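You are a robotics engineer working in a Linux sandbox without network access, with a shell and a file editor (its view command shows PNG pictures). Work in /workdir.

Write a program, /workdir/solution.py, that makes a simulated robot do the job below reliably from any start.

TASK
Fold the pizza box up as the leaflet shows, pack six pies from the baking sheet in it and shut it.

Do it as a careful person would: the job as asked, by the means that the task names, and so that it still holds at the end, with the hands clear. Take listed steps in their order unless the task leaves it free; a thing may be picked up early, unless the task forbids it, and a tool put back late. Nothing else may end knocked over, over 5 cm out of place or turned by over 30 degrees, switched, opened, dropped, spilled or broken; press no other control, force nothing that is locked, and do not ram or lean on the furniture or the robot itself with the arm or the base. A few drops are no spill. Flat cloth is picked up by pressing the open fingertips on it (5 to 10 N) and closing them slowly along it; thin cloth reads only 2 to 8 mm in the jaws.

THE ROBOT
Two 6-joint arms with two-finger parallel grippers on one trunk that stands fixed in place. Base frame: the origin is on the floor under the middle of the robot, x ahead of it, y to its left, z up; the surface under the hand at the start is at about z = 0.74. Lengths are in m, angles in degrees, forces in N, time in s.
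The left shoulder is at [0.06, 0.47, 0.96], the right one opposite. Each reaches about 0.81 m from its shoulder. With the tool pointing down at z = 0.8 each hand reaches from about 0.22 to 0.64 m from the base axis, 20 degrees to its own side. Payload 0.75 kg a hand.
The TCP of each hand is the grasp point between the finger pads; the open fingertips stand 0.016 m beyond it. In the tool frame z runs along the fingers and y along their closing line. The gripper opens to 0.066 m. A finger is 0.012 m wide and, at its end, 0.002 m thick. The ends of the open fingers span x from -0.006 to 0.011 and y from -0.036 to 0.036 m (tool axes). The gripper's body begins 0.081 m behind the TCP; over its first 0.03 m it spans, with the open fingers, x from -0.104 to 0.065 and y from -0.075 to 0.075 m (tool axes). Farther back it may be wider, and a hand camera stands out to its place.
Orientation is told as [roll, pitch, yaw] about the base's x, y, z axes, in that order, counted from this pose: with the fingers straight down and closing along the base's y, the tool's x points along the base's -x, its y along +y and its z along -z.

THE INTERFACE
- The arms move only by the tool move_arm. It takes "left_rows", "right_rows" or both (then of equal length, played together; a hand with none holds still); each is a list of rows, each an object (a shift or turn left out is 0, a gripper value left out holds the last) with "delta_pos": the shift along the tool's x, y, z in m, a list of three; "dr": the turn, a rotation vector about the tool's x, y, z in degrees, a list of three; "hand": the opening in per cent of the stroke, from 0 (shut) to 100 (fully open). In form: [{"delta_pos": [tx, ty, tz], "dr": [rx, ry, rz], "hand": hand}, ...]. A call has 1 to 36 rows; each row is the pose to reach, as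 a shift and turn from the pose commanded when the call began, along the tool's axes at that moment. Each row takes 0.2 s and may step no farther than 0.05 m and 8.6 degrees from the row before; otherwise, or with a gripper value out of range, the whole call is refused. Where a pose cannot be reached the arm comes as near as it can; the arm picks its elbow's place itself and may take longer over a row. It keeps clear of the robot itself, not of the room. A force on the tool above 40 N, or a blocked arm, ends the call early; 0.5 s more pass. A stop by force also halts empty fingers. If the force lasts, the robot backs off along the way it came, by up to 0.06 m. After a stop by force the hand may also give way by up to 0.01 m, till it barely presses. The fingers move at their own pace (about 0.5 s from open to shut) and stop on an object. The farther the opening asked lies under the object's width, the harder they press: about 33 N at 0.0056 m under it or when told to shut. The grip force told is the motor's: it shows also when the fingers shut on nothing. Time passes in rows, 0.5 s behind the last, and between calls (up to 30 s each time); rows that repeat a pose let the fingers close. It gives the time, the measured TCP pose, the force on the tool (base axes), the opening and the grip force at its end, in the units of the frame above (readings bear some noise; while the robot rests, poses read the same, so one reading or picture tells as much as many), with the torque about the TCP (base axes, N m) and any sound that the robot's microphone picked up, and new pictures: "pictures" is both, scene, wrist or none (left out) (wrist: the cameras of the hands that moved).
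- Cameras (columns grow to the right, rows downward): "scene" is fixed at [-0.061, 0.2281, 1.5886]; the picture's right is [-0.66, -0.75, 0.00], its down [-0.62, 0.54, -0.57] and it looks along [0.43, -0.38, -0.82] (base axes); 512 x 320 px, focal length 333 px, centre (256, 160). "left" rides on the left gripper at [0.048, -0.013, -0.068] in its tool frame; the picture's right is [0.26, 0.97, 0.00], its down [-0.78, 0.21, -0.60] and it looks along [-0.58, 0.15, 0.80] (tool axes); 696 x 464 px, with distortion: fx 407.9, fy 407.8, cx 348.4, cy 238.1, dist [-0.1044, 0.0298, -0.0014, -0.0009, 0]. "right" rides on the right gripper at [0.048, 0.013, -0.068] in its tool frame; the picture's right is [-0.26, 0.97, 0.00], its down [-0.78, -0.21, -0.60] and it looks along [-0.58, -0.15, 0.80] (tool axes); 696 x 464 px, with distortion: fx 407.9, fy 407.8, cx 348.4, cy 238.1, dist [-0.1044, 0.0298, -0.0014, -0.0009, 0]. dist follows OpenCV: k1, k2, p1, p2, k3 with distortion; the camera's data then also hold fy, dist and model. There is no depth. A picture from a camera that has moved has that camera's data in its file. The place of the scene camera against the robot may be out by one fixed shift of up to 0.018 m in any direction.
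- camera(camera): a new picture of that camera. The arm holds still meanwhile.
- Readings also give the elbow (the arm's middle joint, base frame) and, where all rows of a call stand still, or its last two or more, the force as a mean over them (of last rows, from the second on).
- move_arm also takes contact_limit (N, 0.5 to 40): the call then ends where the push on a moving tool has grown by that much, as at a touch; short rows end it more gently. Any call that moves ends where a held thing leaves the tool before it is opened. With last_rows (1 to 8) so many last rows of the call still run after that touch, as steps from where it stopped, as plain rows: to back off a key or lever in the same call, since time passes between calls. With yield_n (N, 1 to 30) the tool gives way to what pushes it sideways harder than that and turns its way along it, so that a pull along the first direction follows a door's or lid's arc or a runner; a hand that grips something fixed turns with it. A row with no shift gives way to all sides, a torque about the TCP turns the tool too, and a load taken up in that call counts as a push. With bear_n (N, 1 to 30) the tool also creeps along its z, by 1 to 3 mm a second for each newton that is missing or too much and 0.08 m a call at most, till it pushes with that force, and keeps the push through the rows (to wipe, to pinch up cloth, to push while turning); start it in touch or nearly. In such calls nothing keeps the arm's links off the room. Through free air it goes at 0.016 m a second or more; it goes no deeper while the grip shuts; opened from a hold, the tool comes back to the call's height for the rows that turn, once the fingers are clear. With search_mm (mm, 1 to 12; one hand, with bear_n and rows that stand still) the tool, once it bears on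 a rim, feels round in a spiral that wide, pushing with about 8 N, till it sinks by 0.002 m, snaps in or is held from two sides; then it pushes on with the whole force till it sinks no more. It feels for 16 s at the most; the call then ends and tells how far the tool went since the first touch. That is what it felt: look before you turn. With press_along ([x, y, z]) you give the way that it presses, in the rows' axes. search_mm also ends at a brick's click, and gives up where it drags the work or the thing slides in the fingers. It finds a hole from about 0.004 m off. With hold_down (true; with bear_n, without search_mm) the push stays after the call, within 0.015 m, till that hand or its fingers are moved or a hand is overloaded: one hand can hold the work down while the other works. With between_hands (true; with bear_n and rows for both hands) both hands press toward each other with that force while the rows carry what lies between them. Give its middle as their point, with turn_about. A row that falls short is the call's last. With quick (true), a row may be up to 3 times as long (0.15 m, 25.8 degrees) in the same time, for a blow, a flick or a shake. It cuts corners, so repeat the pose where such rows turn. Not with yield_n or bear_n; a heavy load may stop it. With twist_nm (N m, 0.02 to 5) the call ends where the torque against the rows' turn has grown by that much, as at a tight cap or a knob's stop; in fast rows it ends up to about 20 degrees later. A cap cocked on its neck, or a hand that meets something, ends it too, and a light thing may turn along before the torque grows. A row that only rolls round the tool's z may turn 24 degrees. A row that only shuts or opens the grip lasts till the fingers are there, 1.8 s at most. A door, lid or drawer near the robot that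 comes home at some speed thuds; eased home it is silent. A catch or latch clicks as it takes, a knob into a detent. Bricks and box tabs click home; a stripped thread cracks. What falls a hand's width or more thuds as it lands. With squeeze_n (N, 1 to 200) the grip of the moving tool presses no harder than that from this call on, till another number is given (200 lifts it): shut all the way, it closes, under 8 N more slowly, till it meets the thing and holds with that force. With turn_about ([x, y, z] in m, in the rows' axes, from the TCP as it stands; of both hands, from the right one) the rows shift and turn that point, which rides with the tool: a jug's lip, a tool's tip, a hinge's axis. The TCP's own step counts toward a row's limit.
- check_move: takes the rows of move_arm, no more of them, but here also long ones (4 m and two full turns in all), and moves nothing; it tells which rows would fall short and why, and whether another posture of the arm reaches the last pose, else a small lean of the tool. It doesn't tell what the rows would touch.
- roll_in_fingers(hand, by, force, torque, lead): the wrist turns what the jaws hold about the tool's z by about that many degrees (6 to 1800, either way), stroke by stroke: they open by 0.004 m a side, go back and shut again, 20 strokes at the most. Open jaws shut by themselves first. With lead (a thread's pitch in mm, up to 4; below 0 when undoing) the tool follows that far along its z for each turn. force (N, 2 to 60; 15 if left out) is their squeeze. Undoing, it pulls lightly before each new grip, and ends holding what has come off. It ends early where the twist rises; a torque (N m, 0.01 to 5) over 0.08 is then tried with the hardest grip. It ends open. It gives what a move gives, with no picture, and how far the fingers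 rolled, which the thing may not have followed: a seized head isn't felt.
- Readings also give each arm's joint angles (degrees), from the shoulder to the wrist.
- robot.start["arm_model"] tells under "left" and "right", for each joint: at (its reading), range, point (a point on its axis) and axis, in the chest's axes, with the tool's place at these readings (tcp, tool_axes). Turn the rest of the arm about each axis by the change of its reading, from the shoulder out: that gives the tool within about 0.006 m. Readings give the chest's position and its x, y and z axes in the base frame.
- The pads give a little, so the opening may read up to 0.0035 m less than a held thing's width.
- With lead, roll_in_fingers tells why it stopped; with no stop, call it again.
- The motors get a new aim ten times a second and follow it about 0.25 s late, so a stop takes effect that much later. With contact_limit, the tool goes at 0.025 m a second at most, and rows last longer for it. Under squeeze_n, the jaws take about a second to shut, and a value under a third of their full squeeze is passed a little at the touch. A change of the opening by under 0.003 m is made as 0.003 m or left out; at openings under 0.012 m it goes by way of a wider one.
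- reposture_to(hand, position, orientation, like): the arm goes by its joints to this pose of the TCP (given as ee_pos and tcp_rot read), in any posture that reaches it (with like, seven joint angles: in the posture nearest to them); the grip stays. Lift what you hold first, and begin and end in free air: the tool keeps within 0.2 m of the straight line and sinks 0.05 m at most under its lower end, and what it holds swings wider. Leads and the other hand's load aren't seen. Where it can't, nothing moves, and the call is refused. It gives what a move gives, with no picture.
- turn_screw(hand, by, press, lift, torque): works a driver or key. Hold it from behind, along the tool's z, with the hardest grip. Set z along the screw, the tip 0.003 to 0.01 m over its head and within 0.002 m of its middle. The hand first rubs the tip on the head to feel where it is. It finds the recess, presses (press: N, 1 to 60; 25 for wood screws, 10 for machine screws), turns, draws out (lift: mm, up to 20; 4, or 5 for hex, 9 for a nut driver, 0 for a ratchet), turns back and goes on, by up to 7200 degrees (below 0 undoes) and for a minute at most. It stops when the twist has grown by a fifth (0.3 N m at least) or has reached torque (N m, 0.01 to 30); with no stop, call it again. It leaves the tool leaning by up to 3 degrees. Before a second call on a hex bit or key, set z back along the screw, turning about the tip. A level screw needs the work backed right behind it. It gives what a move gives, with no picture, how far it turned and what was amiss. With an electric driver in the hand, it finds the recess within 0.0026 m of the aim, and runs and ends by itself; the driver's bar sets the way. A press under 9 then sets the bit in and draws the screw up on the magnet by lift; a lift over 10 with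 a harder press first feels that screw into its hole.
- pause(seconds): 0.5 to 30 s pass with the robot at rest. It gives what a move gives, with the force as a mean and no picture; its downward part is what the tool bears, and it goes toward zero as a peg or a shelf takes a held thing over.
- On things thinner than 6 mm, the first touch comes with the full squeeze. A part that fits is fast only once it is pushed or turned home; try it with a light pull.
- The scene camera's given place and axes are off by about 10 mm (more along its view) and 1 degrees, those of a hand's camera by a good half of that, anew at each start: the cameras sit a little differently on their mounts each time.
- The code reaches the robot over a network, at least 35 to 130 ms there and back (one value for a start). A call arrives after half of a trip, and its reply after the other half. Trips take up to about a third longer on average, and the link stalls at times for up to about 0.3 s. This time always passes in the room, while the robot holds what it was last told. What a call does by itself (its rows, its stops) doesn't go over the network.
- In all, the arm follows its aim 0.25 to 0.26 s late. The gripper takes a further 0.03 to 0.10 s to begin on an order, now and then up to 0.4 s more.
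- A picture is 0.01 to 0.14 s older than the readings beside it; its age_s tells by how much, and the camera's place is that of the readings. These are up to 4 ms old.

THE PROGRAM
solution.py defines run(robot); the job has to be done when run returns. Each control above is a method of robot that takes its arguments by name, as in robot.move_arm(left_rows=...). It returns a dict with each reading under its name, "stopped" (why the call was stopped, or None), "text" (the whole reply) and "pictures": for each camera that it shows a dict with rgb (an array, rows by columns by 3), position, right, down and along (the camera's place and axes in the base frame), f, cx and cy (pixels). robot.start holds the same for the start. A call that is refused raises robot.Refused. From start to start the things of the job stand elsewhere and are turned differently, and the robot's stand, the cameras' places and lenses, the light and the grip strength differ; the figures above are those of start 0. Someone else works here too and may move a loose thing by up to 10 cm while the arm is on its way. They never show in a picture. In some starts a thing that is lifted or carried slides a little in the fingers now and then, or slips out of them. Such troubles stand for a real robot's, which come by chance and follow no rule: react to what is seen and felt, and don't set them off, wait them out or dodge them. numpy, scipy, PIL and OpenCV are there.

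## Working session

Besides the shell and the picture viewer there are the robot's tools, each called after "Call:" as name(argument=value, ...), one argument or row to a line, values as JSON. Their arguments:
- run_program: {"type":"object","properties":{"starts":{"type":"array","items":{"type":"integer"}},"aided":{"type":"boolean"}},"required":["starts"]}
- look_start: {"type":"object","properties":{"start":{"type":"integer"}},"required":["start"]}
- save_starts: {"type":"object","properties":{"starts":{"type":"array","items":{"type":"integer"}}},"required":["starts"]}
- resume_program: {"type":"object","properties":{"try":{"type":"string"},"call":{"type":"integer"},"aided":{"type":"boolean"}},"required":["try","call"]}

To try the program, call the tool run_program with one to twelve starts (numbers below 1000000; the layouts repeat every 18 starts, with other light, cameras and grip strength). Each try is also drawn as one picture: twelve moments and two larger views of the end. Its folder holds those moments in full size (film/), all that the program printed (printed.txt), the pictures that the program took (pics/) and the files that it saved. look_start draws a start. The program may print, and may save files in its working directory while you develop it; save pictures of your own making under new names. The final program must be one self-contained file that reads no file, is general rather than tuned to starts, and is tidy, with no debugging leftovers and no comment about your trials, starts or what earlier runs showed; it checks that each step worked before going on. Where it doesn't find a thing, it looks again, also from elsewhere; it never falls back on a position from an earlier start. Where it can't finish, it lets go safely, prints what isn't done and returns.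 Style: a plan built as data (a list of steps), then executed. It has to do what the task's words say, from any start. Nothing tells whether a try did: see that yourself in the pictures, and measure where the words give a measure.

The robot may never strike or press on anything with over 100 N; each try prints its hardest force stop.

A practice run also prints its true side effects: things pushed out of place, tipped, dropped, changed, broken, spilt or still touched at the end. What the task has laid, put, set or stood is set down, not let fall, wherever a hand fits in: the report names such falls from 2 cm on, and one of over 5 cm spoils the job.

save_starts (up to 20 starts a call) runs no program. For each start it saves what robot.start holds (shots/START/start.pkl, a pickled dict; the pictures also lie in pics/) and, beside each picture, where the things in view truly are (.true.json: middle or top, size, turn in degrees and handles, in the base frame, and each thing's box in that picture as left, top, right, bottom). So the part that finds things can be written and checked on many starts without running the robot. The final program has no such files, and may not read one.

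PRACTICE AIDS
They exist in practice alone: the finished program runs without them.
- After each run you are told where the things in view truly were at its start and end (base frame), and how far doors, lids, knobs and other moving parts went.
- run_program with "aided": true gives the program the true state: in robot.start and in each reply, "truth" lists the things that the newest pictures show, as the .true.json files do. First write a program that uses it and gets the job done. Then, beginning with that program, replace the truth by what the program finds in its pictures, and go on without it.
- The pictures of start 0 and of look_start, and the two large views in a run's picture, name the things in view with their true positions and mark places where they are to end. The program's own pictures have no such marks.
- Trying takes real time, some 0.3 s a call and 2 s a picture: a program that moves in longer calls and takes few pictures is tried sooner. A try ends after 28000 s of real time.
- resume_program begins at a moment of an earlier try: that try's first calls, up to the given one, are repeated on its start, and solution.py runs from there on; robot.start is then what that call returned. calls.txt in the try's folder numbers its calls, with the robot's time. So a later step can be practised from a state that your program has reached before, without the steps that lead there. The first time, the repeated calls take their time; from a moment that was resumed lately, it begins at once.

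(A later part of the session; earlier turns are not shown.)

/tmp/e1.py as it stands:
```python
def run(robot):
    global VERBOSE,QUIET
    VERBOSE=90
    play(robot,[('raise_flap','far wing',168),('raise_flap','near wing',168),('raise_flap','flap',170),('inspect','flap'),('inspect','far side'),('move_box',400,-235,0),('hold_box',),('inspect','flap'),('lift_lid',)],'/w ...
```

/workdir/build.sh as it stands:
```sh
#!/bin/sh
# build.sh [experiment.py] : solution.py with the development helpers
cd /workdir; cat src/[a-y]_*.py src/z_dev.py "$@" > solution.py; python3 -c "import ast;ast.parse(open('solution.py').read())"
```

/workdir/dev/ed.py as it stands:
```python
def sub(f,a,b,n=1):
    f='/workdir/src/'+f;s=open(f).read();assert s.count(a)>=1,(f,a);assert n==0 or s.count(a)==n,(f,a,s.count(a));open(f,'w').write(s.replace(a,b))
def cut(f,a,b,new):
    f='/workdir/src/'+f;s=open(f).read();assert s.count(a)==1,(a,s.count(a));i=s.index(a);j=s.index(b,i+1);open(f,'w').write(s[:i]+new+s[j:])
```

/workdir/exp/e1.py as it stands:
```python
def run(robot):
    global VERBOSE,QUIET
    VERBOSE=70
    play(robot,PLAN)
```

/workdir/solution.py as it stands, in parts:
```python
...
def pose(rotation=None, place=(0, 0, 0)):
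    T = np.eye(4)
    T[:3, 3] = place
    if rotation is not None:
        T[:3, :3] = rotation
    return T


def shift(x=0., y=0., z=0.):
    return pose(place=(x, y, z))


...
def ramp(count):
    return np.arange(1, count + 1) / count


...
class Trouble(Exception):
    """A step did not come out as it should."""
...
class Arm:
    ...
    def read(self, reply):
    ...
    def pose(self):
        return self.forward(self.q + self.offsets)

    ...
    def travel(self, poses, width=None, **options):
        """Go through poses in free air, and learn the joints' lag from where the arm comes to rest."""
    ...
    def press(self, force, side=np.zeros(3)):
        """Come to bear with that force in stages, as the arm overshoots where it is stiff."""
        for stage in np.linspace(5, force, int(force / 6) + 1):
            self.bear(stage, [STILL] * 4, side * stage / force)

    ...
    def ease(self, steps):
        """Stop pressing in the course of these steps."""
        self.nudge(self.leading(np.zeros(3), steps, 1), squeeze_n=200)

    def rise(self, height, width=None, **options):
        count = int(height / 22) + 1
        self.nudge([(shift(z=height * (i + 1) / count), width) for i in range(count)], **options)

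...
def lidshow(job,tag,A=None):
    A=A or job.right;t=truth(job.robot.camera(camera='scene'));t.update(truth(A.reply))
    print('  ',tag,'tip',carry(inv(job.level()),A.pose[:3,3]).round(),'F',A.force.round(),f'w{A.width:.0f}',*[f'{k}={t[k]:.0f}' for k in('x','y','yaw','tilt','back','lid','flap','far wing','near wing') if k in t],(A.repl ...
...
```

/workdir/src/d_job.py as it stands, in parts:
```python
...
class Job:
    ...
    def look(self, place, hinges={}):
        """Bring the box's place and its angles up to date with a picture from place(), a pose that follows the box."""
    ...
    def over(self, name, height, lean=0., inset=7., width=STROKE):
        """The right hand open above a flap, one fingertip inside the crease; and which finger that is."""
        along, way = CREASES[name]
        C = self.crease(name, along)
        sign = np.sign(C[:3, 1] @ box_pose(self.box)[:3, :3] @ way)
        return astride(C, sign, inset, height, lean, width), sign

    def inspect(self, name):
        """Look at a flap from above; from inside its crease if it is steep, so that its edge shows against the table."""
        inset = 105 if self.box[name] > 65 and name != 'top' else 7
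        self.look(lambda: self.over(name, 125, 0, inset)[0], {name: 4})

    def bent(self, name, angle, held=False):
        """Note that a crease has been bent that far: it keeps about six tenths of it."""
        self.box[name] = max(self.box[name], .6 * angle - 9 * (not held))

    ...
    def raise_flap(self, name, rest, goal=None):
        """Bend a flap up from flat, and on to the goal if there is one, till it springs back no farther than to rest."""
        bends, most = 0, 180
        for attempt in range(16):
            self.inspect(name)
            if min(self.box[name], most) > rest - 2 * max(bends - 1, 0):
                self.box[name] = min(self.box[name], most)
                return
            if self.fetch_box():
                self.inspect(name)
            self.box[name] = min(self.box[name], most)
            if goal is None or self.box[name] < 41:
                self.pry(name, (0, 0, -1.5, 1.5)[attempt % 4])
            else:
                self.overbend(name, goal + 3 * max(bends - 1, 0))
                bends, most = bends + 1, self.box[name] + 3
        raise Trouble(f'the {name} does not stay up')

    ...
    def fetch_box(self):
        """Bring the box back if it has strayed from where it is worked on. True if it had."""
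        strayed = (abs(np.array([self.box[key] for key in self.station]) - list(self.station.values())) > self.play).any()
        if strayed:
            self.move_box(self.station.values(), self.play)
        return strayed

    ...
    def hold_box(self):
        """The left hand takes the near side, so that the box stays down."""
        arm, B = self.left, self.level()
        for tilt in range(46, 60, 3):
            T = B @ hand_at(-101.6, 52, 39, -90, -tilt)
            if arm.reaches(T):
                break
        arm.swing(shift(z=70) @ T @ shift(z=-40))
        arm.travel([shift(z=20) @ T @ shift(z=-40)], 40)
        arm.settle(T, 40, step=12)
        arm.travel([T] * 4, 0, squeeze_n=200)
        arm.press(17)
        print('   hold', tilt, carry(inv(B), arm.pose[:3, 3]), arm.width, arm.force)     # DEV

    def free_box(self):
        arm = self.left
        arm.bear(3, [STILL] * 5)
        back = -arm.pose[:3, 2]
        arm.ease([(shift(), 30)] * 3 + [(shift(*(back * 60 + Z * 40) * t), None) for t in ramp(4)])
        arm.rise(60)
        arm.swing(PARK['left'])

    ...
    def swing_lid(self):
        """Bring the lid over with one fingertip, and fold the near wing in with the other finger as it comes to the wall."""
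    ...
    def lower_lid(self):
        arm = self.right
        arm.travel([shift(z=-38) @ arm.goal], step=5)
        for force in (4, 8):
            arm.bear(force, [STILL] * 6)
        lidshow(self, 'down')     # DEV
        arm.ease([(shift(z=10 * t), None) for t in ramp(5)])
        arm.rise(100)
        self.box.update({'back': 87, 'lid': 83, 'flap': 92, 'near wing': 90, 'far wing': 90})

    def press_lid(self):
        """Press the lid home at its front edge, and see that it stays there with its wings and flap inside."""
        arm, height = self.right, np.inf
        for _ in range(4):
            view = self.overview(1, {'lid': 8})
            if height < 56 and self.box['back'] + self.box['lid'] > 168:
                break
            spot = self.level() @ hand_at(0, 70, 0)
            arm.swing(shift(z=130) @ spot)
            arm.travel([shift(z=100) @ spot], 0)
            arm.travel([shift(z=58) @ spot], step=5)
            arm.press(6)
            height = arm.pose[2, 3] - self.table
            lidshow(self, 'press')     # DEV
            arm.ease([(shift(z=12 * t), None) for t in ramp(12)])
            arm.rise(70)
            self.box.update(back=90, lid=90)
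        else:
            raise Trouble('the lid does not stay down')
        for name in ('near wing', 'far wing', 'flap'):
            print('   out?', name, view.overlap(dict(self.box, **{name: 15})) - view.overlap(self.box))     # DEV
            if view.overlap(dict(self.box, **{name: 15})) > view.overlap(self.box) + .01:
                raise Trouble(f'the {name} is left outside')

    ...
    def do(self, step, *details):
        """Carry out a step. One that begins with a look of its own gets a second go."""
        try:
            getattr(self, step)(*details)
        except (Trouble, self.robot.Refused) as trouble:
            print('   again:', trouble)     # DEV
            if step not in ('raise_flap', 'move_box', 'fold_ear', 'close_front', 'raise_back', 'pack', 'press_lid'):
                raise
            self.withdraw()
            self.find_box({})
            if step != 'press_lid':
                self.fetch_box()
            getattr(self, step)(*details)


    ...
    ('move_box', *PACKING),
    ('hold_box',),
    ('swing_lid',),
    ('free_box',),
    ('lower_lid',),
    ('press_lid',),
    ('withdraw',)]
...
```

```bash
cd /workdir; python3 - <<'E'
import sys; sys.path.insert(0,'dev')
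from ed import *
f='d_job.py'
cut(f,"    def inspect(self, name):","    def bent(",
'''    def inspect(self, name, most=180):
        """Measure a flap's angle, known to be that at the most; from well inside its crease if it stands steeply."""
        inset = 105 if self.box[name] > 65 and name != 'top' else 7
        self.look(lambda: self.over(name, 125, 0, inset)[0], {name: 4})
        self.box[name] = min(self.box[name], most)

''')
cut(f,"            self.inspect(name)\n            if min(self.box[name], most)","            if goal is None or",
"""            self.inspect(name, most)
            if self.box[name] > rest - 2 * max(bends - 1, 0):
                return
            if self.fetch_box():
                self.inspect(name, most)
""")
sub(f,"""        arm.travel([T] * 4, 0, squeeze_n=200)
        arm.press(17)
""","""        arm.travel([T] * 4, 0, squeeze_n=200)
        if not .8 < arm.width < 9:
            raise Trouble('the left hand has missed the near side')
        arm.press(17)
""")
sub(f,"""        lidshow(self, 'down')     # DEV
        arm.ease([(shift(z=10 * t), None) for t in ramp(5)])
        arm.rise(100)
        self.box.update({'back': 87, 'lid': 83, 'flap': 92, 'near wing': 90, 'far wing': 90})
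""","""        lidshow(self, 'down')     # DEV
        height = arm.pose[2, 3] - self.table
        arm.ease([(shift(z=10 * t), None) for t in ramp(5)])
        arm.rise(100)
        if not 40 < height < 70:
            raise Trouble('the lid does not go down')
        self.box.update({'back': 87, 'lid': 83, 'flap': 92, 'near wing': 90, 'far wing': 90})

    def shut_lid(self):
        self.hold_box()
        self.swing_lid()
        self.free_box()
        self.lower_lid()
""")
sub(f,"if height < 56 and self.box['back']","if 40 < height < 56 and self.box['back']")
sub(f,"""    ('hold_box',),
    ('swing_lid',),
    ('free_box',),
    ('lower_lid',),
""","""    ('shut_lid',),
""")
sub(f,'''        """Carry out a step. One that begins with a look of its own gets a second go."""''','''        """Carry out a step; if it goes wrong, find the box anew and give it a second go."""''')
sub(f,"if step not in ('raise_flap', 'move_box', 'fold_ear', 'close_front', 'raise_back', 'pack', 'press_lid'):","if self.box is None:")
E
cat > final.sh <<'E'
#!/bin/sh
# final.sh : solution.py without the development helpers
cd /workdir; cat src/[a-y]_*.py | grep -v '# DEV' > solution.py; python3 -c "import ast;ast.parse(open('solution.py').read())"
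E
chmod +x final.sh; ./final.sh; python3 -m pyflakes solution.py 2>&1 | head; awk 'length>135' solution.py | wc -l; grep -n "def pry" -A42 solution.py; sed -n '/^def calibrate/,/^# -----/p' solution.py
```

```text
python3.13: No module named pyflakes
1
849:    def pry(self, name, firmer):
850-        """Hold the card down inside the crease, pinch the flap's end lightly, and roll the hand over the fingertip."""
851-        arm, C, sign = self.right, self.crease(name), self.over(name, 0)[1]
852-        (out, high), axis, inward, start = self.edge(name), C[:3, 1], -C[:3, 0], self.box[name]
853-        low = high < 6 or start < 28 and name not in ('top', 'front')
854-        lean, roll = -1.7 * low, min(52, 86 - start)
855-        squeeze, pull, give = PINCHES[name]
856-        squeeze, pull = (squeeze + firmer * (pull > 5), pull) if start < 20 else (squeeze, 5)
857-        clear = max(4 + np.hypot(out, high * low), self.profile(name, 'lip', 47)[0] - 3 if name == 'front' else 0)
858-        inset = min(12, STROKE - clear)
859-        width, shut = inset + clear, inset + out - 18
860-        arm.travel([self.over(name, height, lean, inset - aside, width)[0]
861-                    for height, aside in ((110, 5), (60, 5), (22, 2))], width)
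862-        arm.settle(self.over(name, 6, lean, inset, width)[0], width, step=8, within=1.5)
863-        arm.press(21, 3 * inward)
864-        going = arm.bear(21, [(shift(*(clear - out) / 2 * min(t, 1) * inward), shut) for t in 2 * ramp(8)], 3 * inward, squeeze_n=5.5)
865-        if going and low:       # down to the table, where the outer fingertip has the whole edge to hold
866-            dip = np.degrees(((arm.finger(-sign) - arm.finger(sign))[2] + 3.7) / arm.width)
867-            going = arm.bear(21, [(about(arm.finger(sign), axis, max(dip, 0)), None)] * 3, 5 * inward, squeeze_n=4)
868-        marks = [mark for mark in (0, 3, 6, 9, 12, 15, 19, 24, 30, 37, 44) if mark < roll - 3] + [roll]
869-        for before, after in zip(marks, marks[1:]):
870-            drag = .8 * inward * (pull > 5 and after < 35)
871-            if name == 'top':       # a hard pull would break the inner wall's crease instead
872-                drag = 1.2 * inward * (before > 18)
873-                pull += np.clip(.6 * (5 + arm.force @ inward), -3, 1.5) * (before > 3 and start < 20)
874-            steps = [(shift(*drag * t) @ about(arm.finger(sign), axis, (before - after) * t), None) for t in ramp(2 + (after > 24))]
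875-            limit = squeeze + 1.5 - 11.5 * np.sin(np.radians(before)) if before else 8.5     # leaning adds to the pinch
876-            if not (going and arm.bear(22, steps, pull * inward, squeeze_n=max(min(squeeze, limit), 5.5))):
877-                break
878-            if arm.width < shut + 2 and start < 12:
879-                self.box[name] = max(start, .6 * (start + before) - 9)
880-                break
881-            self.bent(name, start + after - give)
882-        else:
883-            arm.read(self.robot.pause(seconds=10))
884-            self.bent(name, start + roll - give, True)
885-        self.let_go(C, sign)
886-
887-    def let_go(self, C, sign):
888-        """Open the jaws and right the hand while the flap springs back, then leave inward and upward."""
889-        arm = self.right
890-        lean = np.degrees(np.arcsin(arm.pose[:3, 2] @ C[:3, 0]))
891-        arm.bear(10, [(shift(*-2 * sign * arm.pose[:3, 1]), arm.width + 3.5)] * 4)
def calibrate(series):
    """Find the joints' offsets and the cameras' mounts from pictures of the flat blank. Gives the blank, or None."""
    arms, sights = [views[0].arm for views in series], []
    outlines = [find_fingers(views) for views in series]
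    box = flat_box(380, -280, 0)
    grid = np.arange(-160, 161, 32), np.arange(-224, 225, 32), np.arange(-40, 41, 8)
    for view in sum(series, []):
        view.locate()
        starts = search(view, box, box['x'] + grid[0], box['y'] + grid[1], box['yaw'] + grid[2])
        rough = max((climb([view], start, LOOSE) for start in starts), key=view.overlap)
        seen, share, doubt = fit([view], rough, rough, LOOSE)
        if share > .55:
            lever = np.eye(6)
            lever[:3, 3:] = np.cross(np.eye(3), box_pose(seen)[:3, 3] - carry(view.pose, 250 * Z)).T * np.radians(1)
            doubt = doubt + lever @ np.diag([1.2] * 3 + [.25] * 3) ** 2 @ lever.T
            sights.append((view, box_pose(seen), inv(np.linalg.cholesky(doubt))))
            box = flat_box(seen['x'], seen['y'], seen['yaw'])
            grid = np.arange(-48, 49, 24), np.arange(-48, 49, 24), np.arange(-8, 9, 8)

    def unpack(values):
        return ({arm: (values[12 * i:12 * i + 6], arm.mount @ twist(values[12 * i + 6:12 * i + 12]))
                 for i, arm in enumerate(arms)}, flat_box(*values[-4:]))

    def misses(values):
        settings, blank = unpack(values)
        for view, seen, weight in sights:
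            offsets, mount = settings[view.arm]
            due = view.pose @ inv(view.arm.forward(view.q + offsets) @ mount) @ box_pose(blank)
            yield weight @ np.r_[due[:3, 3] - seen[:3, 3], rotvec(due @ inv(seen))]

    def residuals(values):
        settings = unpack(values)[0]
        fingers = [finger_misses(views[0], settings[views[0].arm][1], *outline) / 2
                   for views, outline in zip(series, outlines)]
        prior = values[:-4] / np.tile([3] * 6 + [.6] * 3 + [3] * 3, len(arms))
        return np.concatenate([*misses(values), *fingers, prior, [(values[-1] - 740) / 8]])

    values = least_squares(residuals, np.r_[np.zeros(12 * len(arms)), box['x'], box['y'], box['yaw'], 740],
                           loss='soft_l1', f_scale=1.5).x
    good = [sight[0].arm for sight, miss in zip(sights, misses(values)) if norm(miss) < 6]
    if any(good.count(views[0].arm) < len(views) - 2 for views in series):
        return None
    settings, box = unpack(values)
    for arm in arms:
        arm.offsets, arm.mount = settings[arm]
    return box


# ------------------------------------------------------------------ the job
```

```bash
cd /workdir; ./build.sh exp/e1.py; rm -f /tmp/fk/out.txt; cd dev; timeout 500 python3 fake.py; cut -c1-150 /tmp/fk/out.txt | tail -8; cd ..; rm -rf src_ctx15; cp -r src src_ctx15
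```

```text
== survey @ 0 00:26
== move_box (368, -300, -2) (60, 45, 90) @ 0 00:26
== raise_flap far side 87 153 @ 10 00:26
Traceback (most recent call last):
  File "/workdir/dev/fake.py", line 38, in <module>
    if __name__=='__main__': run(Robot())
                             ~~~^^^^^^^^^
  File "<string>", line 1508, in run
  File "<string>", line 1484, in play
  File "<string>", line 1483, in <lambda>
  File "<string>", line 1374, in do
  File "/workdir/dev/fake.py", line 34, in raise_flap
    s.inspect(n);s.box[n]=13;s.pry(n);s.box[n]=60
                             ~~~~~^^^
TypeError: Job.pry() missing 1 required positional argument: 'firmer'
```

```bash
cd /workdir/dev; sed -i 's/s.pry(n);/s.pry(n,0);/' fake.py; rm -f /tmp/fk/out.txt; timeout 500 python3 fake.py; cut -c1-150 /tmp/fk/out.txt | tail -12
```

```text
TROUBLE the lid does not stay down 593
== fold_ear near back ear square @ 446 00:26
== move_box (400, -235, 0) (23, 45, 10) @ 463 00:26
== raise_back @ 464 00:26
   hold 46 [-110.    70.2   40.3] 2.0 [0.5 0.  0.3]
== pack @ 496 00:26
== move_box (400, -235, 0) (23, 45, 10) @ 496 00:26
== shut_lid @ 497 00:26
   hold 46 [-110.6   70.5   38.9] 2.0 [0.5 0.  0.3]
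== press_lid @ 526 00:26
   again: the lid does not stay down
TROUBLE the lid does not stay down
== end @ 593
```

Call:
run_program(
  starts=[54,55,59,76,78,79,81,82,83,84,88,89],
  aided=true,
)

```text
start 54: the program ran to its end; ended at 2439 s after 1179 calls; force stops 2, the hardest at 44 N; side effects: none; picture: runs/080_start54/film.png
truly, at the start (base frame, m): pizza box middle [0.368, -0.277, 0.741], turned 178.0 degrees; pie middle [0.316, 0.184, 0.755], turned -74.0 degrees; pizza box inside top [0.368, -0.279, 0.743], turned 178.0 degrees; pie middle [0.413, 0.118, 0.755], turned 138.0 degrees; pie middle [0.479, 0.215, 0.755], turned -148.0 degrees; pie middle [0.331, 0.102, 0.755], turned 175.0 degrees; pie middle [0.494, 0.134, 0.755], turned 101.0 degrees; pie middle [0.397, 0.2, 0.755], turned -111.0 degrees; baking sheet middle [0.405, 0.159, 0.744], turned 101.0 degrees; pizza box wall top middle [0.374, -0.116, 0.741], turned to -0.0 degrees (shut 90.0, open 0.0); pizza box front wall middle [0.373, -0.145, 0.741], turned to -0.0 degrees (shut 90.0, open 0.0); pizza box inner wall middle [0.375, -0.088, 0.741], turned to 0.0 degrees (shut 90.0, open 0.0); pizza box right front ear middle [0.246, -0.14, 0.741], turned to -0.0 degrees (shut 90.0, open 0.0); pizza box left front ear middle [0.5, -0.149, 0.741], turned to -0.0 degrees (shut 90.0, open 0.0); pizza box right side middle [0.241, -0.273, 0.741], turned to 0.0 degrees (shut 90.0, open 0.0); pizza box left side middle [0.495, -0.281, 0.741], turned to 0.0 degrees (shut 90.0, open 0.0)
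truly, at the end (base frame, m): pizza box inside top [0.399, -0.238, 0.743], turned -179.0 degrees; pie middle [0.396, -0.218, 0.754], turned 125.0 degrees; baking sheet middle [0.405, 0.159, 0.744], turned 101.0 degrees; pizza box back wall middle [0.401, -0.342, 0.767], turned to 89.9 degrees (shut 90.0, open 0.0); pizza box lid middle [0.399, -0.241, 0.789], turned to 92.2 degrees (shut 90.0, open 0.0); pizza box right lid wing middle [0.302, -0.239, 0.768], turned to 87.9 degrees (shut 90.0, open 0.0); pizza box right side middle [0.298, -0.237, 0.767], turned to 89.4 degrees (shut 90.0, open 0.0); pizza box left side middle [0.5, -0.235, 0.767], turned to 91.5 degrees (shut 90.0, open 0.0); pizza box wall top middle [0.398, -0.132, 0.793], turned to 82.1 degrees (shut 90.0, open 0.0); pizza box lid flap middle [0.398, -0.145, 0.765], turned to 103.1 degrees (shut 90.0, open 0.0); pizza box inner wall middle [0.398, -0.136, 0.768], turned to 97.1 degrees (shut 90.0, open 0.0); pizza box front wall middle [0.398, -0.129, 0.767], turned to 89.5 degrees (shut 90.0, open 0.0)
truly, parts that move: pizza box wall top turns from 90 (shut) to 0 (open) degrees: -0 at the start, -0 to 125.3 on the way, 82.1 at the end; pizza box front wall turns from 90 (shut) to 0 (open) degrees: -0 at the start, -0.9 to 90.6 on the way, 89.5 at the end; pizza box inner wall turns from 90 (shut) to 0 (open) degrees: 0 at the start, -1.4 to 108.9 on the way, 97.1 at the end; pizza box right front ear turns from 90 (shut) to 0 (open) degrees: -0 at the start, -27.9 to 131.7 on the way, 89.6 at the end; pizza box left front ear turns from 90 (shut) to 0 (open) degrees: -0 at the start, -38.3 to 113.8 on the way, 89.6 at the end; pizza box right side turns from 90 (shut) to 0 (open) degrees: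 0 at the start, 0 to 146.7 on the way, 89.4 at the end; pizza box left side turns from 90 (shut) to 0 (open) degrees: 0 at the start, 0 to 149.2 on the way, 91.5 at the end; pizza box back wall turns from 90 (shut) to 0 (open) degrees: -0 at the start, -0.4 to 90.5 on the way, 89.9 at the end

start 55: the program ran to its end; ended at 2332 s after 1152 calls; force stops 5, the hardest at 46 N; side effects: none; picture: runs/080_start55/film.png
truly, at the start (base frame, m): pizza box middle [0.398, -0.317, 0.741], turned 166.0 degrees; pie middle [0.398, 0.188, 0.755], turned 155.0 degrees; pizza box inside top [0.397, -0.318, 0.743], turned 166.0 degrees; pie middle [0.252, 0.074, 0.755], turned -20.0 degrees; pie middle [0.288, 0.149, 0.755], turned -57.0 degrees; pie middle [0.323, 0.224, 0.755], turned -94.0 degrees; pie middle [0.362, 0.113, 0.755], turned -168.0 degrees; pie middle [0.327, 0.038, 0.755], turned -131.0 degrees; pizza box front wall middle [0.429, -0.188, 0.741], turned to -0.0 degrees (shut 90.0, open 0.0); baking sheet middle [0.325, 0.131, 0.744], turned 155.0 degrees; pizza box wall top middle [0.436, -0.16, 0.741], turned to -0.0 degrees (shut 90.0, open 0.0); pizza box inner wall middle [0.443, -0.133, 0.741], turned to 0.0 degrees (shut 90.0, open 0.0); pizza box left front ear middle [0.553, -0.218, 0.741], turned to -0.0 degrees (shut 90.0, open 0.0); pizza box left side middle [0.521, -0.347, 0.741], turned to 0.0 degrees (shut 90.0, open 0.0); pizza box right front ear middle [0.306, -0.158, 0.741], turned to -0.0 degrees (shut 90.0, open 0.0); pizza box right side middle [0.274, -0.287, 0.741], turned to 0.0 degrees (shut 90.0, open 0.0)
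truly, at the end (base frame, m): pizza box inside top [0.399, -0.249, 0.743], turned 176.0 degrees; pie middle [0.4, -0.233, 0.754], turned -175.0 degrees; baking sheet middle [0.325, 0.131, 0.744], turned 155.0 degrees; pizza box back wall middle [0.392, -0.354, 0.767], turned to 90.4 degrees (shut 90.0, open 0.0); pizza box lid middle [0.399, -0.252, 0.789], turned to 91.8 degrees (shut 90.0, open 0.0); pizza box right side middle [0.298, -0.241, 0.767], turned to 89.4 degrees (shut 90.0, open 0.0); pizza box left side middle [0.5, -0.255, 0.767], turned to 91.5 degrees (shut 90.0, open 0.0); pizza box wall top middle [0.406, -0.144, 0.793], turned to 81.6 degrees (shut 90.0, open 0.0); pizza box lid flap middle [0.406, -0.157, 0.765], turned to 103.1 degrees (shut 90.0, open 0.0); pizza box inner wall middle [0.406, -0.148, 0.768], turned to 97.5 degrees (shut 90.0, open 0.0); pizza box front wall middle [0.407, -0.141, 0.767], turned to 89.5 degrees (shut 90.0, open 0.0)
truly, parts that move: pizza box front wall turns from 90 (shut) to 0 (open) degrees: -0 at the start, -0.1 to 92.3 on the way, 89.5 at the end; pizza box wall top turns from 90 (shut) to 0 (open) degrees: -0 at the start, -0 to 127.7 on the way, 81.6 at the end; pizza box inner wall turns from 90 (shut) to 0 (open) degrees: 0 at the start, -1 to 109.4 on the way, 97.5 at the end; pizza box left front ear turns from 90 (shut) to 0 (open) degrees: -0 at the start, -42.2 to 111.4 on the way, 89.6 at the end; pizza box left side turns from 90 (shut) to 0 (open) degrees: 0 at the start, 0 to 150 on the way, 91.5 at the end; pizza box right front ear turns from 90 (shut) to 0 (open) degrees: -0 at the start, -22.7 to 129.1 on the way, 89.9 at the end; pizza box right side turns from 90 (shut) to 0 (open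) degrees: 0 at the start, 0 to 144.3 on the way, 89.4 at the end; pizza box right back ear turns from 90 (shut) to 0 (open) degrees: 0 at the start, -22.7 to 136.9 on the way, 89.3 at the end

start 59: the program ran to its end; ended at 2278 s after 1161 calls; force stops 5, the hardest at 49 N; side effects: none; picture: runs/080_start59/film.png
truly, at the start (base frame, m): pizza box middle [0.393, -0.109, 0.741], turned -163.0 degrees; pie middle [0.472, 0.185, 0.755], turned 154.0 degrees; pizza box inside top [0.393, -0.111, 0.743], turned -163.0 degrees; pie middle [0.487, 0.267, 0.755], turned -95.0 degrees; pie middle [0.636, 0.157, 0.755], turned 80.0 degrees; pie middle [0.65, 0.238, 0.755], turned -169.0 degrees; pie middle [0.554, 0.171, 0.755], turned 117.0 degrees; pie middle [0.568, 0.253, 0.755], turned -132.0 degrees; baking sheet middle [0.561, 0.212, 0.744], turned 80.0 degrees; pizza box inner wall middle [0.336, 0.072, 0.741], turned to 0.0 degrees (shut 90.0, open 0.0); pizza box right front ear middle [0.232, -0.021, 0.741], turned to -0.0 degrees (shut 90.0, open 0.0); pizza box left front ear middle [0.474, 0.055, 0.741], turned to -0.0 degrees (shut 90.0, open 0.0); pizza box front wall middle [0.353, 0.017, 0.741], turned to -0.0 degrees (shut 90.0, open 0.0); pizza box wall top middle [0.344, 0.044, 0.741], turned to -0.0 degrees (shut 90.0, open 0.0); pizza box right side middle [0.272, -0.147, 0.741], turned to 0.0 degrees (shut 90.0, open 0.0); pizza box left side middle [0.514, -0.071, 0.741], turned to 0.0 degrees (shut 90.0, open 0.0)
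truly, at the end (base frame, m): pizza box inside top [0.394, -0.239, 0.743], turned -180.0 degrees; pie middle [0.397, -0.218, 0.754], turned 95.0 degrees; pizza box back wall middle [0.394, -0.344, 0.767], turned to 90.5 degrees (shut 90.0, open 0.0); pizza box lid middle [0.394, -0.242, 0.789], turned to 91.7 degrees (shut 90.0, open 0.0); pizza box right lid wing middle [0.296, -0.239, 0.768], turned to 87.9 degrees (shut 90.0, open 0.0); pizza box right side middle [0.292, -0.238, 0.767], turned to 89.6 degrees (shut 90.0, open 0.0); baking sheet middle [0.561, 0.212, 0.744], turned 80.0 degrees; pizza box left lid wing middle [0.487, -0.239, 0.769], turned to 99.0 degrees (shut 90.0, open 0.0); pizza box left side middle [0.494, -0.237, 0.767], turned to 91.4 degrees (shut 90.0, open 0.0); pizza box wall top middle [0.393, -0.134, 0.793], turned to 82.0 degrees (shut 90.0, open 0.0); pizza box lid flap middle [0.393, -0.146, 0.765], turned to 103.1 degrees (shut 90.0, open 0.0); pizza box inner wall middle [0.393, -0.137, 0.768], turned to 97.1 degrees (shut 90.0, open 0.0)
truly, parts that move: pizza box inner wall turns from 90 (shut) to 0 (open) degrees: 0 at the start, -1.2 to 110.5 on the way, 97.1 at the end; pizza box right front ear turns from 90 (shut) to 0 (open) degrees: -0 at the start, -47.3 to 130.9 on the way, 89.6 at the end; pizza box left front ear turns from 90 (shut) to 0 (open) degrees: -0 at the start, -23.7 to 124.4 on the way, 89.6 at the end; pizza box front wall turns from 90 (shut) to 0 (open) degrees: -0 at the start, -0.5 to 96.9 on the way, 89.5 at the end; pizza box wall top turns from 90 (shut) to 0 (open) degrees: -0 at the start, -0 to 127.2 on the way, 82 at the end; pizza box right side turns from 90 (shut) to 0 (open) degrees: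 0 at the start, 0 to 151.4 on the way, 89.6 at the end; pizza box left side turns from 90 (shut) to 0 (open) degrees: 0 at the start, 0 to 144.7 on the way, 91.4 at the end; pizza box right back ear turns from 90 (shut) to 0 (open) degrees: 0 at the start, -47.3 to 142.8 on the way, 86.3 at the end

start 76: the program ran to its end; ended at 2291 s after 1131 calls; force stops 3, the hardest at 43 N; side effects: none; picture: runs/080_start76/film.png
truly, at the start (base frame, m): pizza box middle [0.301, -0.274, 0.741], turned 161.0 degrees; pie middle [0.414, 0.08, 0.755], turned 41.0 degrees; pizza box inside top [0.3, -0.275, 0.743], turned 161.0 degrees; pie middle [0.432, 0.196, 0.755], turned -107.0 degrees; pie middle [0.481, 0.129, 0.755], turned -70.0 degrees; pie middle [0.384, 0.263, 0.755], turned -144.0 degrees; pie middle [0.365, 0.147, 0.755], turned 4.0 degrees; pie middle [0.317, 0.215, 0.755], turned -33.0 degrees; baking sheet middle [0.399, 0.172, 0.744], turned -144.0 degrees; pizza box inner wall middle [0.364, -0.095, 0.741], turned to 0.0 degrees (shut 90.0, open 0.0); pizza box wall top middle [0.354, -0.122, 0.741], turned to -0.0 degrees (shut 90.0, open 0.0); pizza box front wall middle [0.345, -0.149, 0.741], turned to -0.0 degrees (shut 90.0, open 0.0); pizza box right front ear middle [0.225, -0.107, 0.741], turned to -0.0 degrees (shut 90.0, open 0.0); pizza box left front ear middle [0.464, -0.191, 0.741], turned to -0.0 degrees (shut 90.0, open 0.0); pizza box right side middle [0.181, -0.231, 0.741], turned to 0.0 degrees (shut 90.0, open 0.0); pizza box left side middle [0.42, -0.316, 0.741], turned to 0.0 degrees (shut 90.0, open 0.0)
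truly, at the end (base frame, m): pizza box inside top [0.393, -0.238, 0.743], turned -178.0 degrees; pie middle [0.396, -0.22, 0.754], turned -35.0 degrees; baking sheet middle [0.399, 0.172, 0.744], turned -144.0 degrees; pizza box back wall middle [0.396, -0.343, 0.767], turned to 90.3 degrees (shut 90.0, open 0.0); pizza box lid middle [0.393, -0.241, 0.789], turned to 91.7 degrees (shut 90.0, open 0.0); pizza box right side middle [0.291, -0.24, 0.767], turned to 89.6 degrees (shut 90.0, open 0.0); pizza box left side middle [0.493, -0.233, 0.767], turned to 91.4 degrees (shut 90.0, open 0.0); pizza box wall top middle [0.389, -0.133, 0.793], turned to 80.6 degrees (shut 90.0, open 0.0); pizza box lid flap middle [0.39, -0.145, 0.764], turned to 100.3 degrees (shut 90.0, open 0.0); pizza box inner wall middle [0.389, -0.137, 0.769], turned to 98.4 degrees (shut 90.0, open 0.0); pizza box front wall middle [0.389, -0.13, 0.767], turned to 89.5 degrees (shut 90.0, open 0.0)
truly, parts that move: pizza box inner wall turns from 90 (shut) to 0 (open) degrees: 0 at the start, -1 to 109.9 on the way, 98.4 at the end; pizza box wall top turns from 90 (shut) to 0 (open) degrees: -0 at the start, -0.2 to 122.1 on the way, 80.6 at the end; pizza box front wall turns from 90 (shut) to 0 (open) degrees: -0 at the start, -0.1 to 92.4 on the way, 89.5 at the end; pizza box right front ear turns from 90 (shut) to 0 (open) degrees: -0 at the start, -62.9 to 121.6 on the way, 89.6 at the end; pizza box left front ear turns from 90 (shut) to 0 (open) degrees: -0 at the start, -53.1 to 109.5 on the way, 89.6 at the end; pizza box right side turns from 90 (shut) to 0 (open) degrees: 0 at the start, 0 to 156.3 on the way, 89.6 at the end; pizza box left side turns from 90 (shut) to 0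 (open) degrees: 0 at the start, 0 to 152.4 on the way, 91.4 at the end; pizza box back wall turns from 90 (shut) to 0 (open) degrees: -0 at the start, -0.5 to 90.5 on the way, 90.3 at the end

start 78: the program ran to its end; ended at 2244 s after 1112 calls; force stops 3, the hardest at 44 N; side effects: none; picture: runs/080_start78/film.png
truly, at the start (base frame, m): pizza box middle [0.412, -0.314, 0.741], turned 157.0 degrees; pie middle [0.439, 0.201, 0.755], turned -59.0 degrees; pizza box inside top [0.412, -0.315, 0.743], turned 157.0 degrees; pie middle [0.474, 0.089, 0.755], turned -133.0 degrees; pie middle [0.512, 0.163, 0.755], turned -170.0 degrees; pie middle [0.477, 0.275, 0.755], turned -96.0 degrees; pie middle [0.4, 0.128, 0.755], turned -22.0 degrees; pie middle [0.551, 0.237, 0.755], turned 153.0 degrees; baking sheet middle [0.475, 0.182, 0.744], turned 153.0 degrees; pizza box right front ear middle [0.346, -0.142, 0.741], turned to -0.0 degrees (shut 90.0, open 0.0); pizza box right side middle [0.295, -0.264, 0.741], turned to 0.0 degrees (shut 90.0, open 0.0); pizza box front wall middle [0.463, -0.192, 0.741], turned to -0.0 degrees (shut 90.0, open 0.0); pizza box wall top middle [0.475, -0.165, 0.741], turned to -0.0 degrees (shut 90.0, open 0.0); pizza box inner wall middle [0.486, -0.139, 0.741], turned to 0.0 degrees (shut 90.0, open 0.0); pizza box right back ear middle [0.244, -0.386, 0.741], turned to 0.0 degrees (shut 90.0, open 0.0); pizza box left front ear middle [0.581, -0.24, 0.741], turned to -0.0 degrees (shut 90.0, open 0.0)
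truly, at the end (base frame, m): pizza box inside top [0.411, -0.226, 0.743], turned -179.0 degrees; pie middle [0.415, -0.204, 0.754], turned 61.0 degrees; pizza box right back ear middle [0.339, -0.329, 0.767], turned to 89.6 degrees (shut 90.0, open 0.0); baking sheet middle [0.475, 0.182, 0.744], turned 153.0 degrees; pizza box back wall middle [0.413, -0.331, 0.767], turned to 89.7 degrees (shut 90.0, open 0.0); pizza box lid middle [0.411, -0.229, 0.789], turned to 92.3 degrees (shut 90.0, open 0.0); pizza box right lid wing middle [0.313, -0.228, 0.769], turned to 87.9 degrees (shut 90.0, open 0.0); pizza box right side middle [0.309, -0.226, 0.767], turned to 89.4 degrees (shut 90.0, open 0.0); pizza box left side middle [0.512, -0.222, 0.767], turned to 91.5 degrees (shut 90.0, open 0.0); pizza box wall top middle [0.409, -0.121, 0.793], turned to 81.1 degrees (shut 90.0, open 0.0); pizza box lid flap middle [0.409, -0.132, 0.765], turned to 98.6 degrees (shut 90.0, open 0.0); pizza box inner wall middle [0.409, -0.124, 0.768], turned to 98.0 degrees (shut 90.0, open 0.0)
truly, parts that move: pizza box right front ear turns from 90 (shut) to 0 (open) degrees: -0 at the start, -46.5 to 134.4 on the way, 89.6 at the end; pizza box right side turns from 90 (shut) to 0 (open) degrees: 0 at the start, 0 to 151.2 on the way, 89.4 at the end; pizza box front wall turns from 90 (shut) to 0 (open) degrees: -0 at the start, -0.1 to 95 on the way, 89.5 at the end; pizza box wall top turns from 90 (shut) to 0 (open) degrees: -0 at the start, -0 to 126.6 on the way, 81.1 at the end; pizza box inner wall turns from 90 (shut) to 0 (open) degrees: 0 at the start, -1.1 to 109.6 on the way, 98 at the end; pizza box right back ear turns from 90 (shut) to 0 (open) degrees: 0 at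 the start, -46.4 to 142.8 on the way, 89.6 at the end; pizza box left front ear turns from 90 (shut) to 0 (open) degrees: -0 at the start, -44.8 to 118.5 on the way, 89.6 at the end; pizza box back wall turns from 90 (shut) to 0 (open) degrees: -0 at the start, -0.3 to 90.5 on the way, 89.7 at the end

start 79: the program ran to its end; ended at 2453 s after 1236 calls; force stops 8, the hardest at 48 N; side effects: pie box lid is still touched; picture: runs/080_start79/film.png
truly, at the start (base frame, m): pizza box middle [0.467, -0.282, 0.741], turned 166.0 degrees; pie middle [0.421, 0.079, 0.755], turned -76.0 degrees; pizza box inside top [0.467, -0.283, 0.743], turned 166.0 degrees; pie middle [0.501, 0.1, 0.755], turned -39.0 degrees; pie middle [0.602, 0.04, 0.755], turned 109.0 degrees; pie middle [0.441, -0.001, 0.755], turned 35.0 degrees; pie middle [0.582, 0.12, 0.755], turned -2.0 degrees; pie middle [0.522, 0.019, 0.755], turned 72.0 degrees; pizza box right front ear middle [0.377, -0.122, 0.741], turned to -0.0 degrees (shut 90.0, open 0.0); pizza box right side middle [0.344, -0.251, 0.741], turned to 0.0 degrees (shut 90.0, open 0.0); pizza box front wall middle [0.5, -0.153, 0.741], turned to -0.0 degrees (shut 90.0, open 0.0); pizza box wall top middle [0.507, -0.125, 0.741], turned to -0.0 degrees (shut 90.0, open 0.0); baking sheet middle [0.512, 0.06, 0.744], turned -76.0 degrees; pizza box inner wall middle [0.514, -0.098, 0.741], turned to 0.0 degrees (shut 90.0, open 0.0); pizza box right back ear middle [0.312, -0.378, 0.741], turned to 0.0 degrees (shut 90.0, open 0.0); pizza box back wall middle [0.435, -0.41, 0.741], turned to -0.0 degrees (shut 90.0, open 0.0)
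truly, at the end (base frame, m): pizza box middle [0.415, -0.21, 0.741], turned -176.0 degrees; pie middle [0.355, -0.179, 0.754], turned 51.0 degrees; pie middle [0.414, -0.192, 0.754], turned -63.0 degrees; pizza box right lid wing middle [0.311, -0.282, 0.881], turned to 54.1 degrees (shut 90.0, open 0.0); pizza box lid flap middle [0.417, -0.232, 0.966], turned to 98.0 degrees (shut 90.0, open 0.0); pizza box lid middle [0.421, -0.29, 0.884], turned to 39.4 degrees (shut 90.0, open 0.0); pizza box right side middle [0.314, -0.218, 0.767], turned to 91.0 degrees (shut 90.0, open 0.0); pizza box right back ear middle [0.35, -0.319, 0.766], turned to 89.0 degrees (shut 90.0, open 0.0); pizza box back wall middle [0.423, -0.323, 0.766], turned to 73.8 degrees (shut 90.0, open 0.0); pizza box wall top middle [0.407, -0.107, 0.793], turned to 83.6 degrees (shut 90.0, open 0.0); pizza box inner wall middle [0.407, -0.111, 0.768], turned to 95.6 degrees (shut 90.0, open 0.0); pizza box front wall middle [0.407, -0.103, 0.767], turned to 89.5 degrees (shut 90.0, open 0.0); pizza box left side middle [0.515, -0.202, 0.767], turned to 91.5 degrees (shut 90.0, open 0.0); baking sheet middle [0.512, 0.06, 0.744], turned -76.0 degrees
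truly, parts that move: pizza box right front ear turns from 90 (shut) to 0 (open) degrees: -0 at the start, -40.4 to 141.8 on the way, 89.9 at the end; pizza box right side turns from 90 (shut) to 0 (open) degrees: 0 at the start, 0 to 149.6 on the way, 91 at the end; pizza box front wall turns from 90 (shut) to 0 (open) degrees: -0 at the start, -0.1 to 98.3 on the way, 89.5 at the end; pizza box wall top turns from 90 (shut) to 0 (open) degrees: -0 at the start, -0 to 129.4 on the way, 83.6 at the end; pizza box inner wall turns from 90 (shut) to 0 (open) degrees: 0 at the start, -1 to 109.9 on the way, 95.6 at the end; pizza box right back ear turns from 90 (shut) to 0 (open) degrees: 0 at the start, -40.3 to 138.8 on the way, 89 at the end; pizza box back wall turns from 90 (shut) to 0 (open) degrees: -0 at the start, -0.1 to 90.8 on the way, 73.8 at the end; pizza box right lid wing turns from 90 (shut) to 0 (open) degrees: 0 at the start, 0 to 94.1 on the way, 54.1 at the end
TROUBLE the lid does not go down 1236

start 81: the program ran to its end; ended at 2210 s after 1060 calls; force stops 5, the hardest at 52 N; side effects: none; picture: runs/080_start81/film.png
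truly, at the start (base frame, m): pizza box middle [0.303, -0.294, 0.741], turned -169.0 degrees; pie middle [0.3, 0.109, 0.755], turned -171.0 degrees; pizza box inside top [0.303, -0.295, 0.743], turned -169.0 degrees; pie middle [0.265, 0.184, 0.755], turned -60.0 degrees; pie middle [0.34, 0.22, 0.755], turned -97.0 degrees; pie middle [0.375, 0.145, 0.755], turned 152.0 degrees; pie middle [0.415, 0.255, 0.755], turned -134.0 degrees; pie middle [0.451, 0.18, 0.755], turned 115.0 degrees; pizza box wall top middle [0.273, -0.135, 0.741], turned to -0.0 degrees (shut 90.0, open 0.0); pizza box inner wall middle [0.267, -0.107, 0.741], turned to 0.0 degrees (shut 90.0, open 0.0); pizza box front wall middle [0.278, -0.164, 0.741], turned to -0.0 degrees (shut 90.0, open 0.0); pizza box left front ear middle [0.403, -0.14, 0.741], turned to -0.0 degrees (shut 90.0, open 0.0); baking sheet middle [0.358, 0.182, 0.744], turned 115.0 degrees; pizza box left side middle [0.428, -0.27, 0.741], turned to 0.0 degrees (shut 90.0, open 0.0); pizza box back wall middle [0.327, -0.423, 0.741], turned to -0.0 degrees (shut 90.0, open 0.0); pizza box left back ear middle [0.452, -0.399, 0.741], turned to 0.0 degrees (shut 90.0, open 0.0)
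truly, at the end (base frame, m): pizza box inside top [0.396, -0.24, 0.743], turned 178.0 degrees; pie middle [0.396, -0.221, 0.754], turned 132.0 degrees; baking sheet middle [0.358, 0.182, 0.744], turned 115.0 degrees; pizza box back wall middle [0.392, -0.345, 0.767], turned to 90.4 degrees (shut 90.0, open 0.0); pizza box lid middle [0.396, -0.243, 0.789], turned to 91.7 degrees (shut 90.0, open 0.0); pizza box right side middle [0.295, -0.234, 0.767], turned to 89.6 degrees (shut 90.0, open 0.0); pizza box left side middle [0.497, -0.242, 0.767], turned to 91.5 degrees (shut 90.0, open 0.0); pizza box wall top middle [0.4, -0.135, 0.793], turned to 82.5 degrees (shut 90.0, open 0.0); pizza box lid flap middle [0.4, -0.146, 0.765], turned to 100.2 degrees (shut 90.0, open 0.0); pizza box inner wall middle [0.4, -0.139, 0.768], turned to 96.7 degrees (shut 90.0, open 0.0); pizza box front wall middle [0.4, -0.132, 0.767], turned to 89.5 degrees (shut 90.0, open 0.0)
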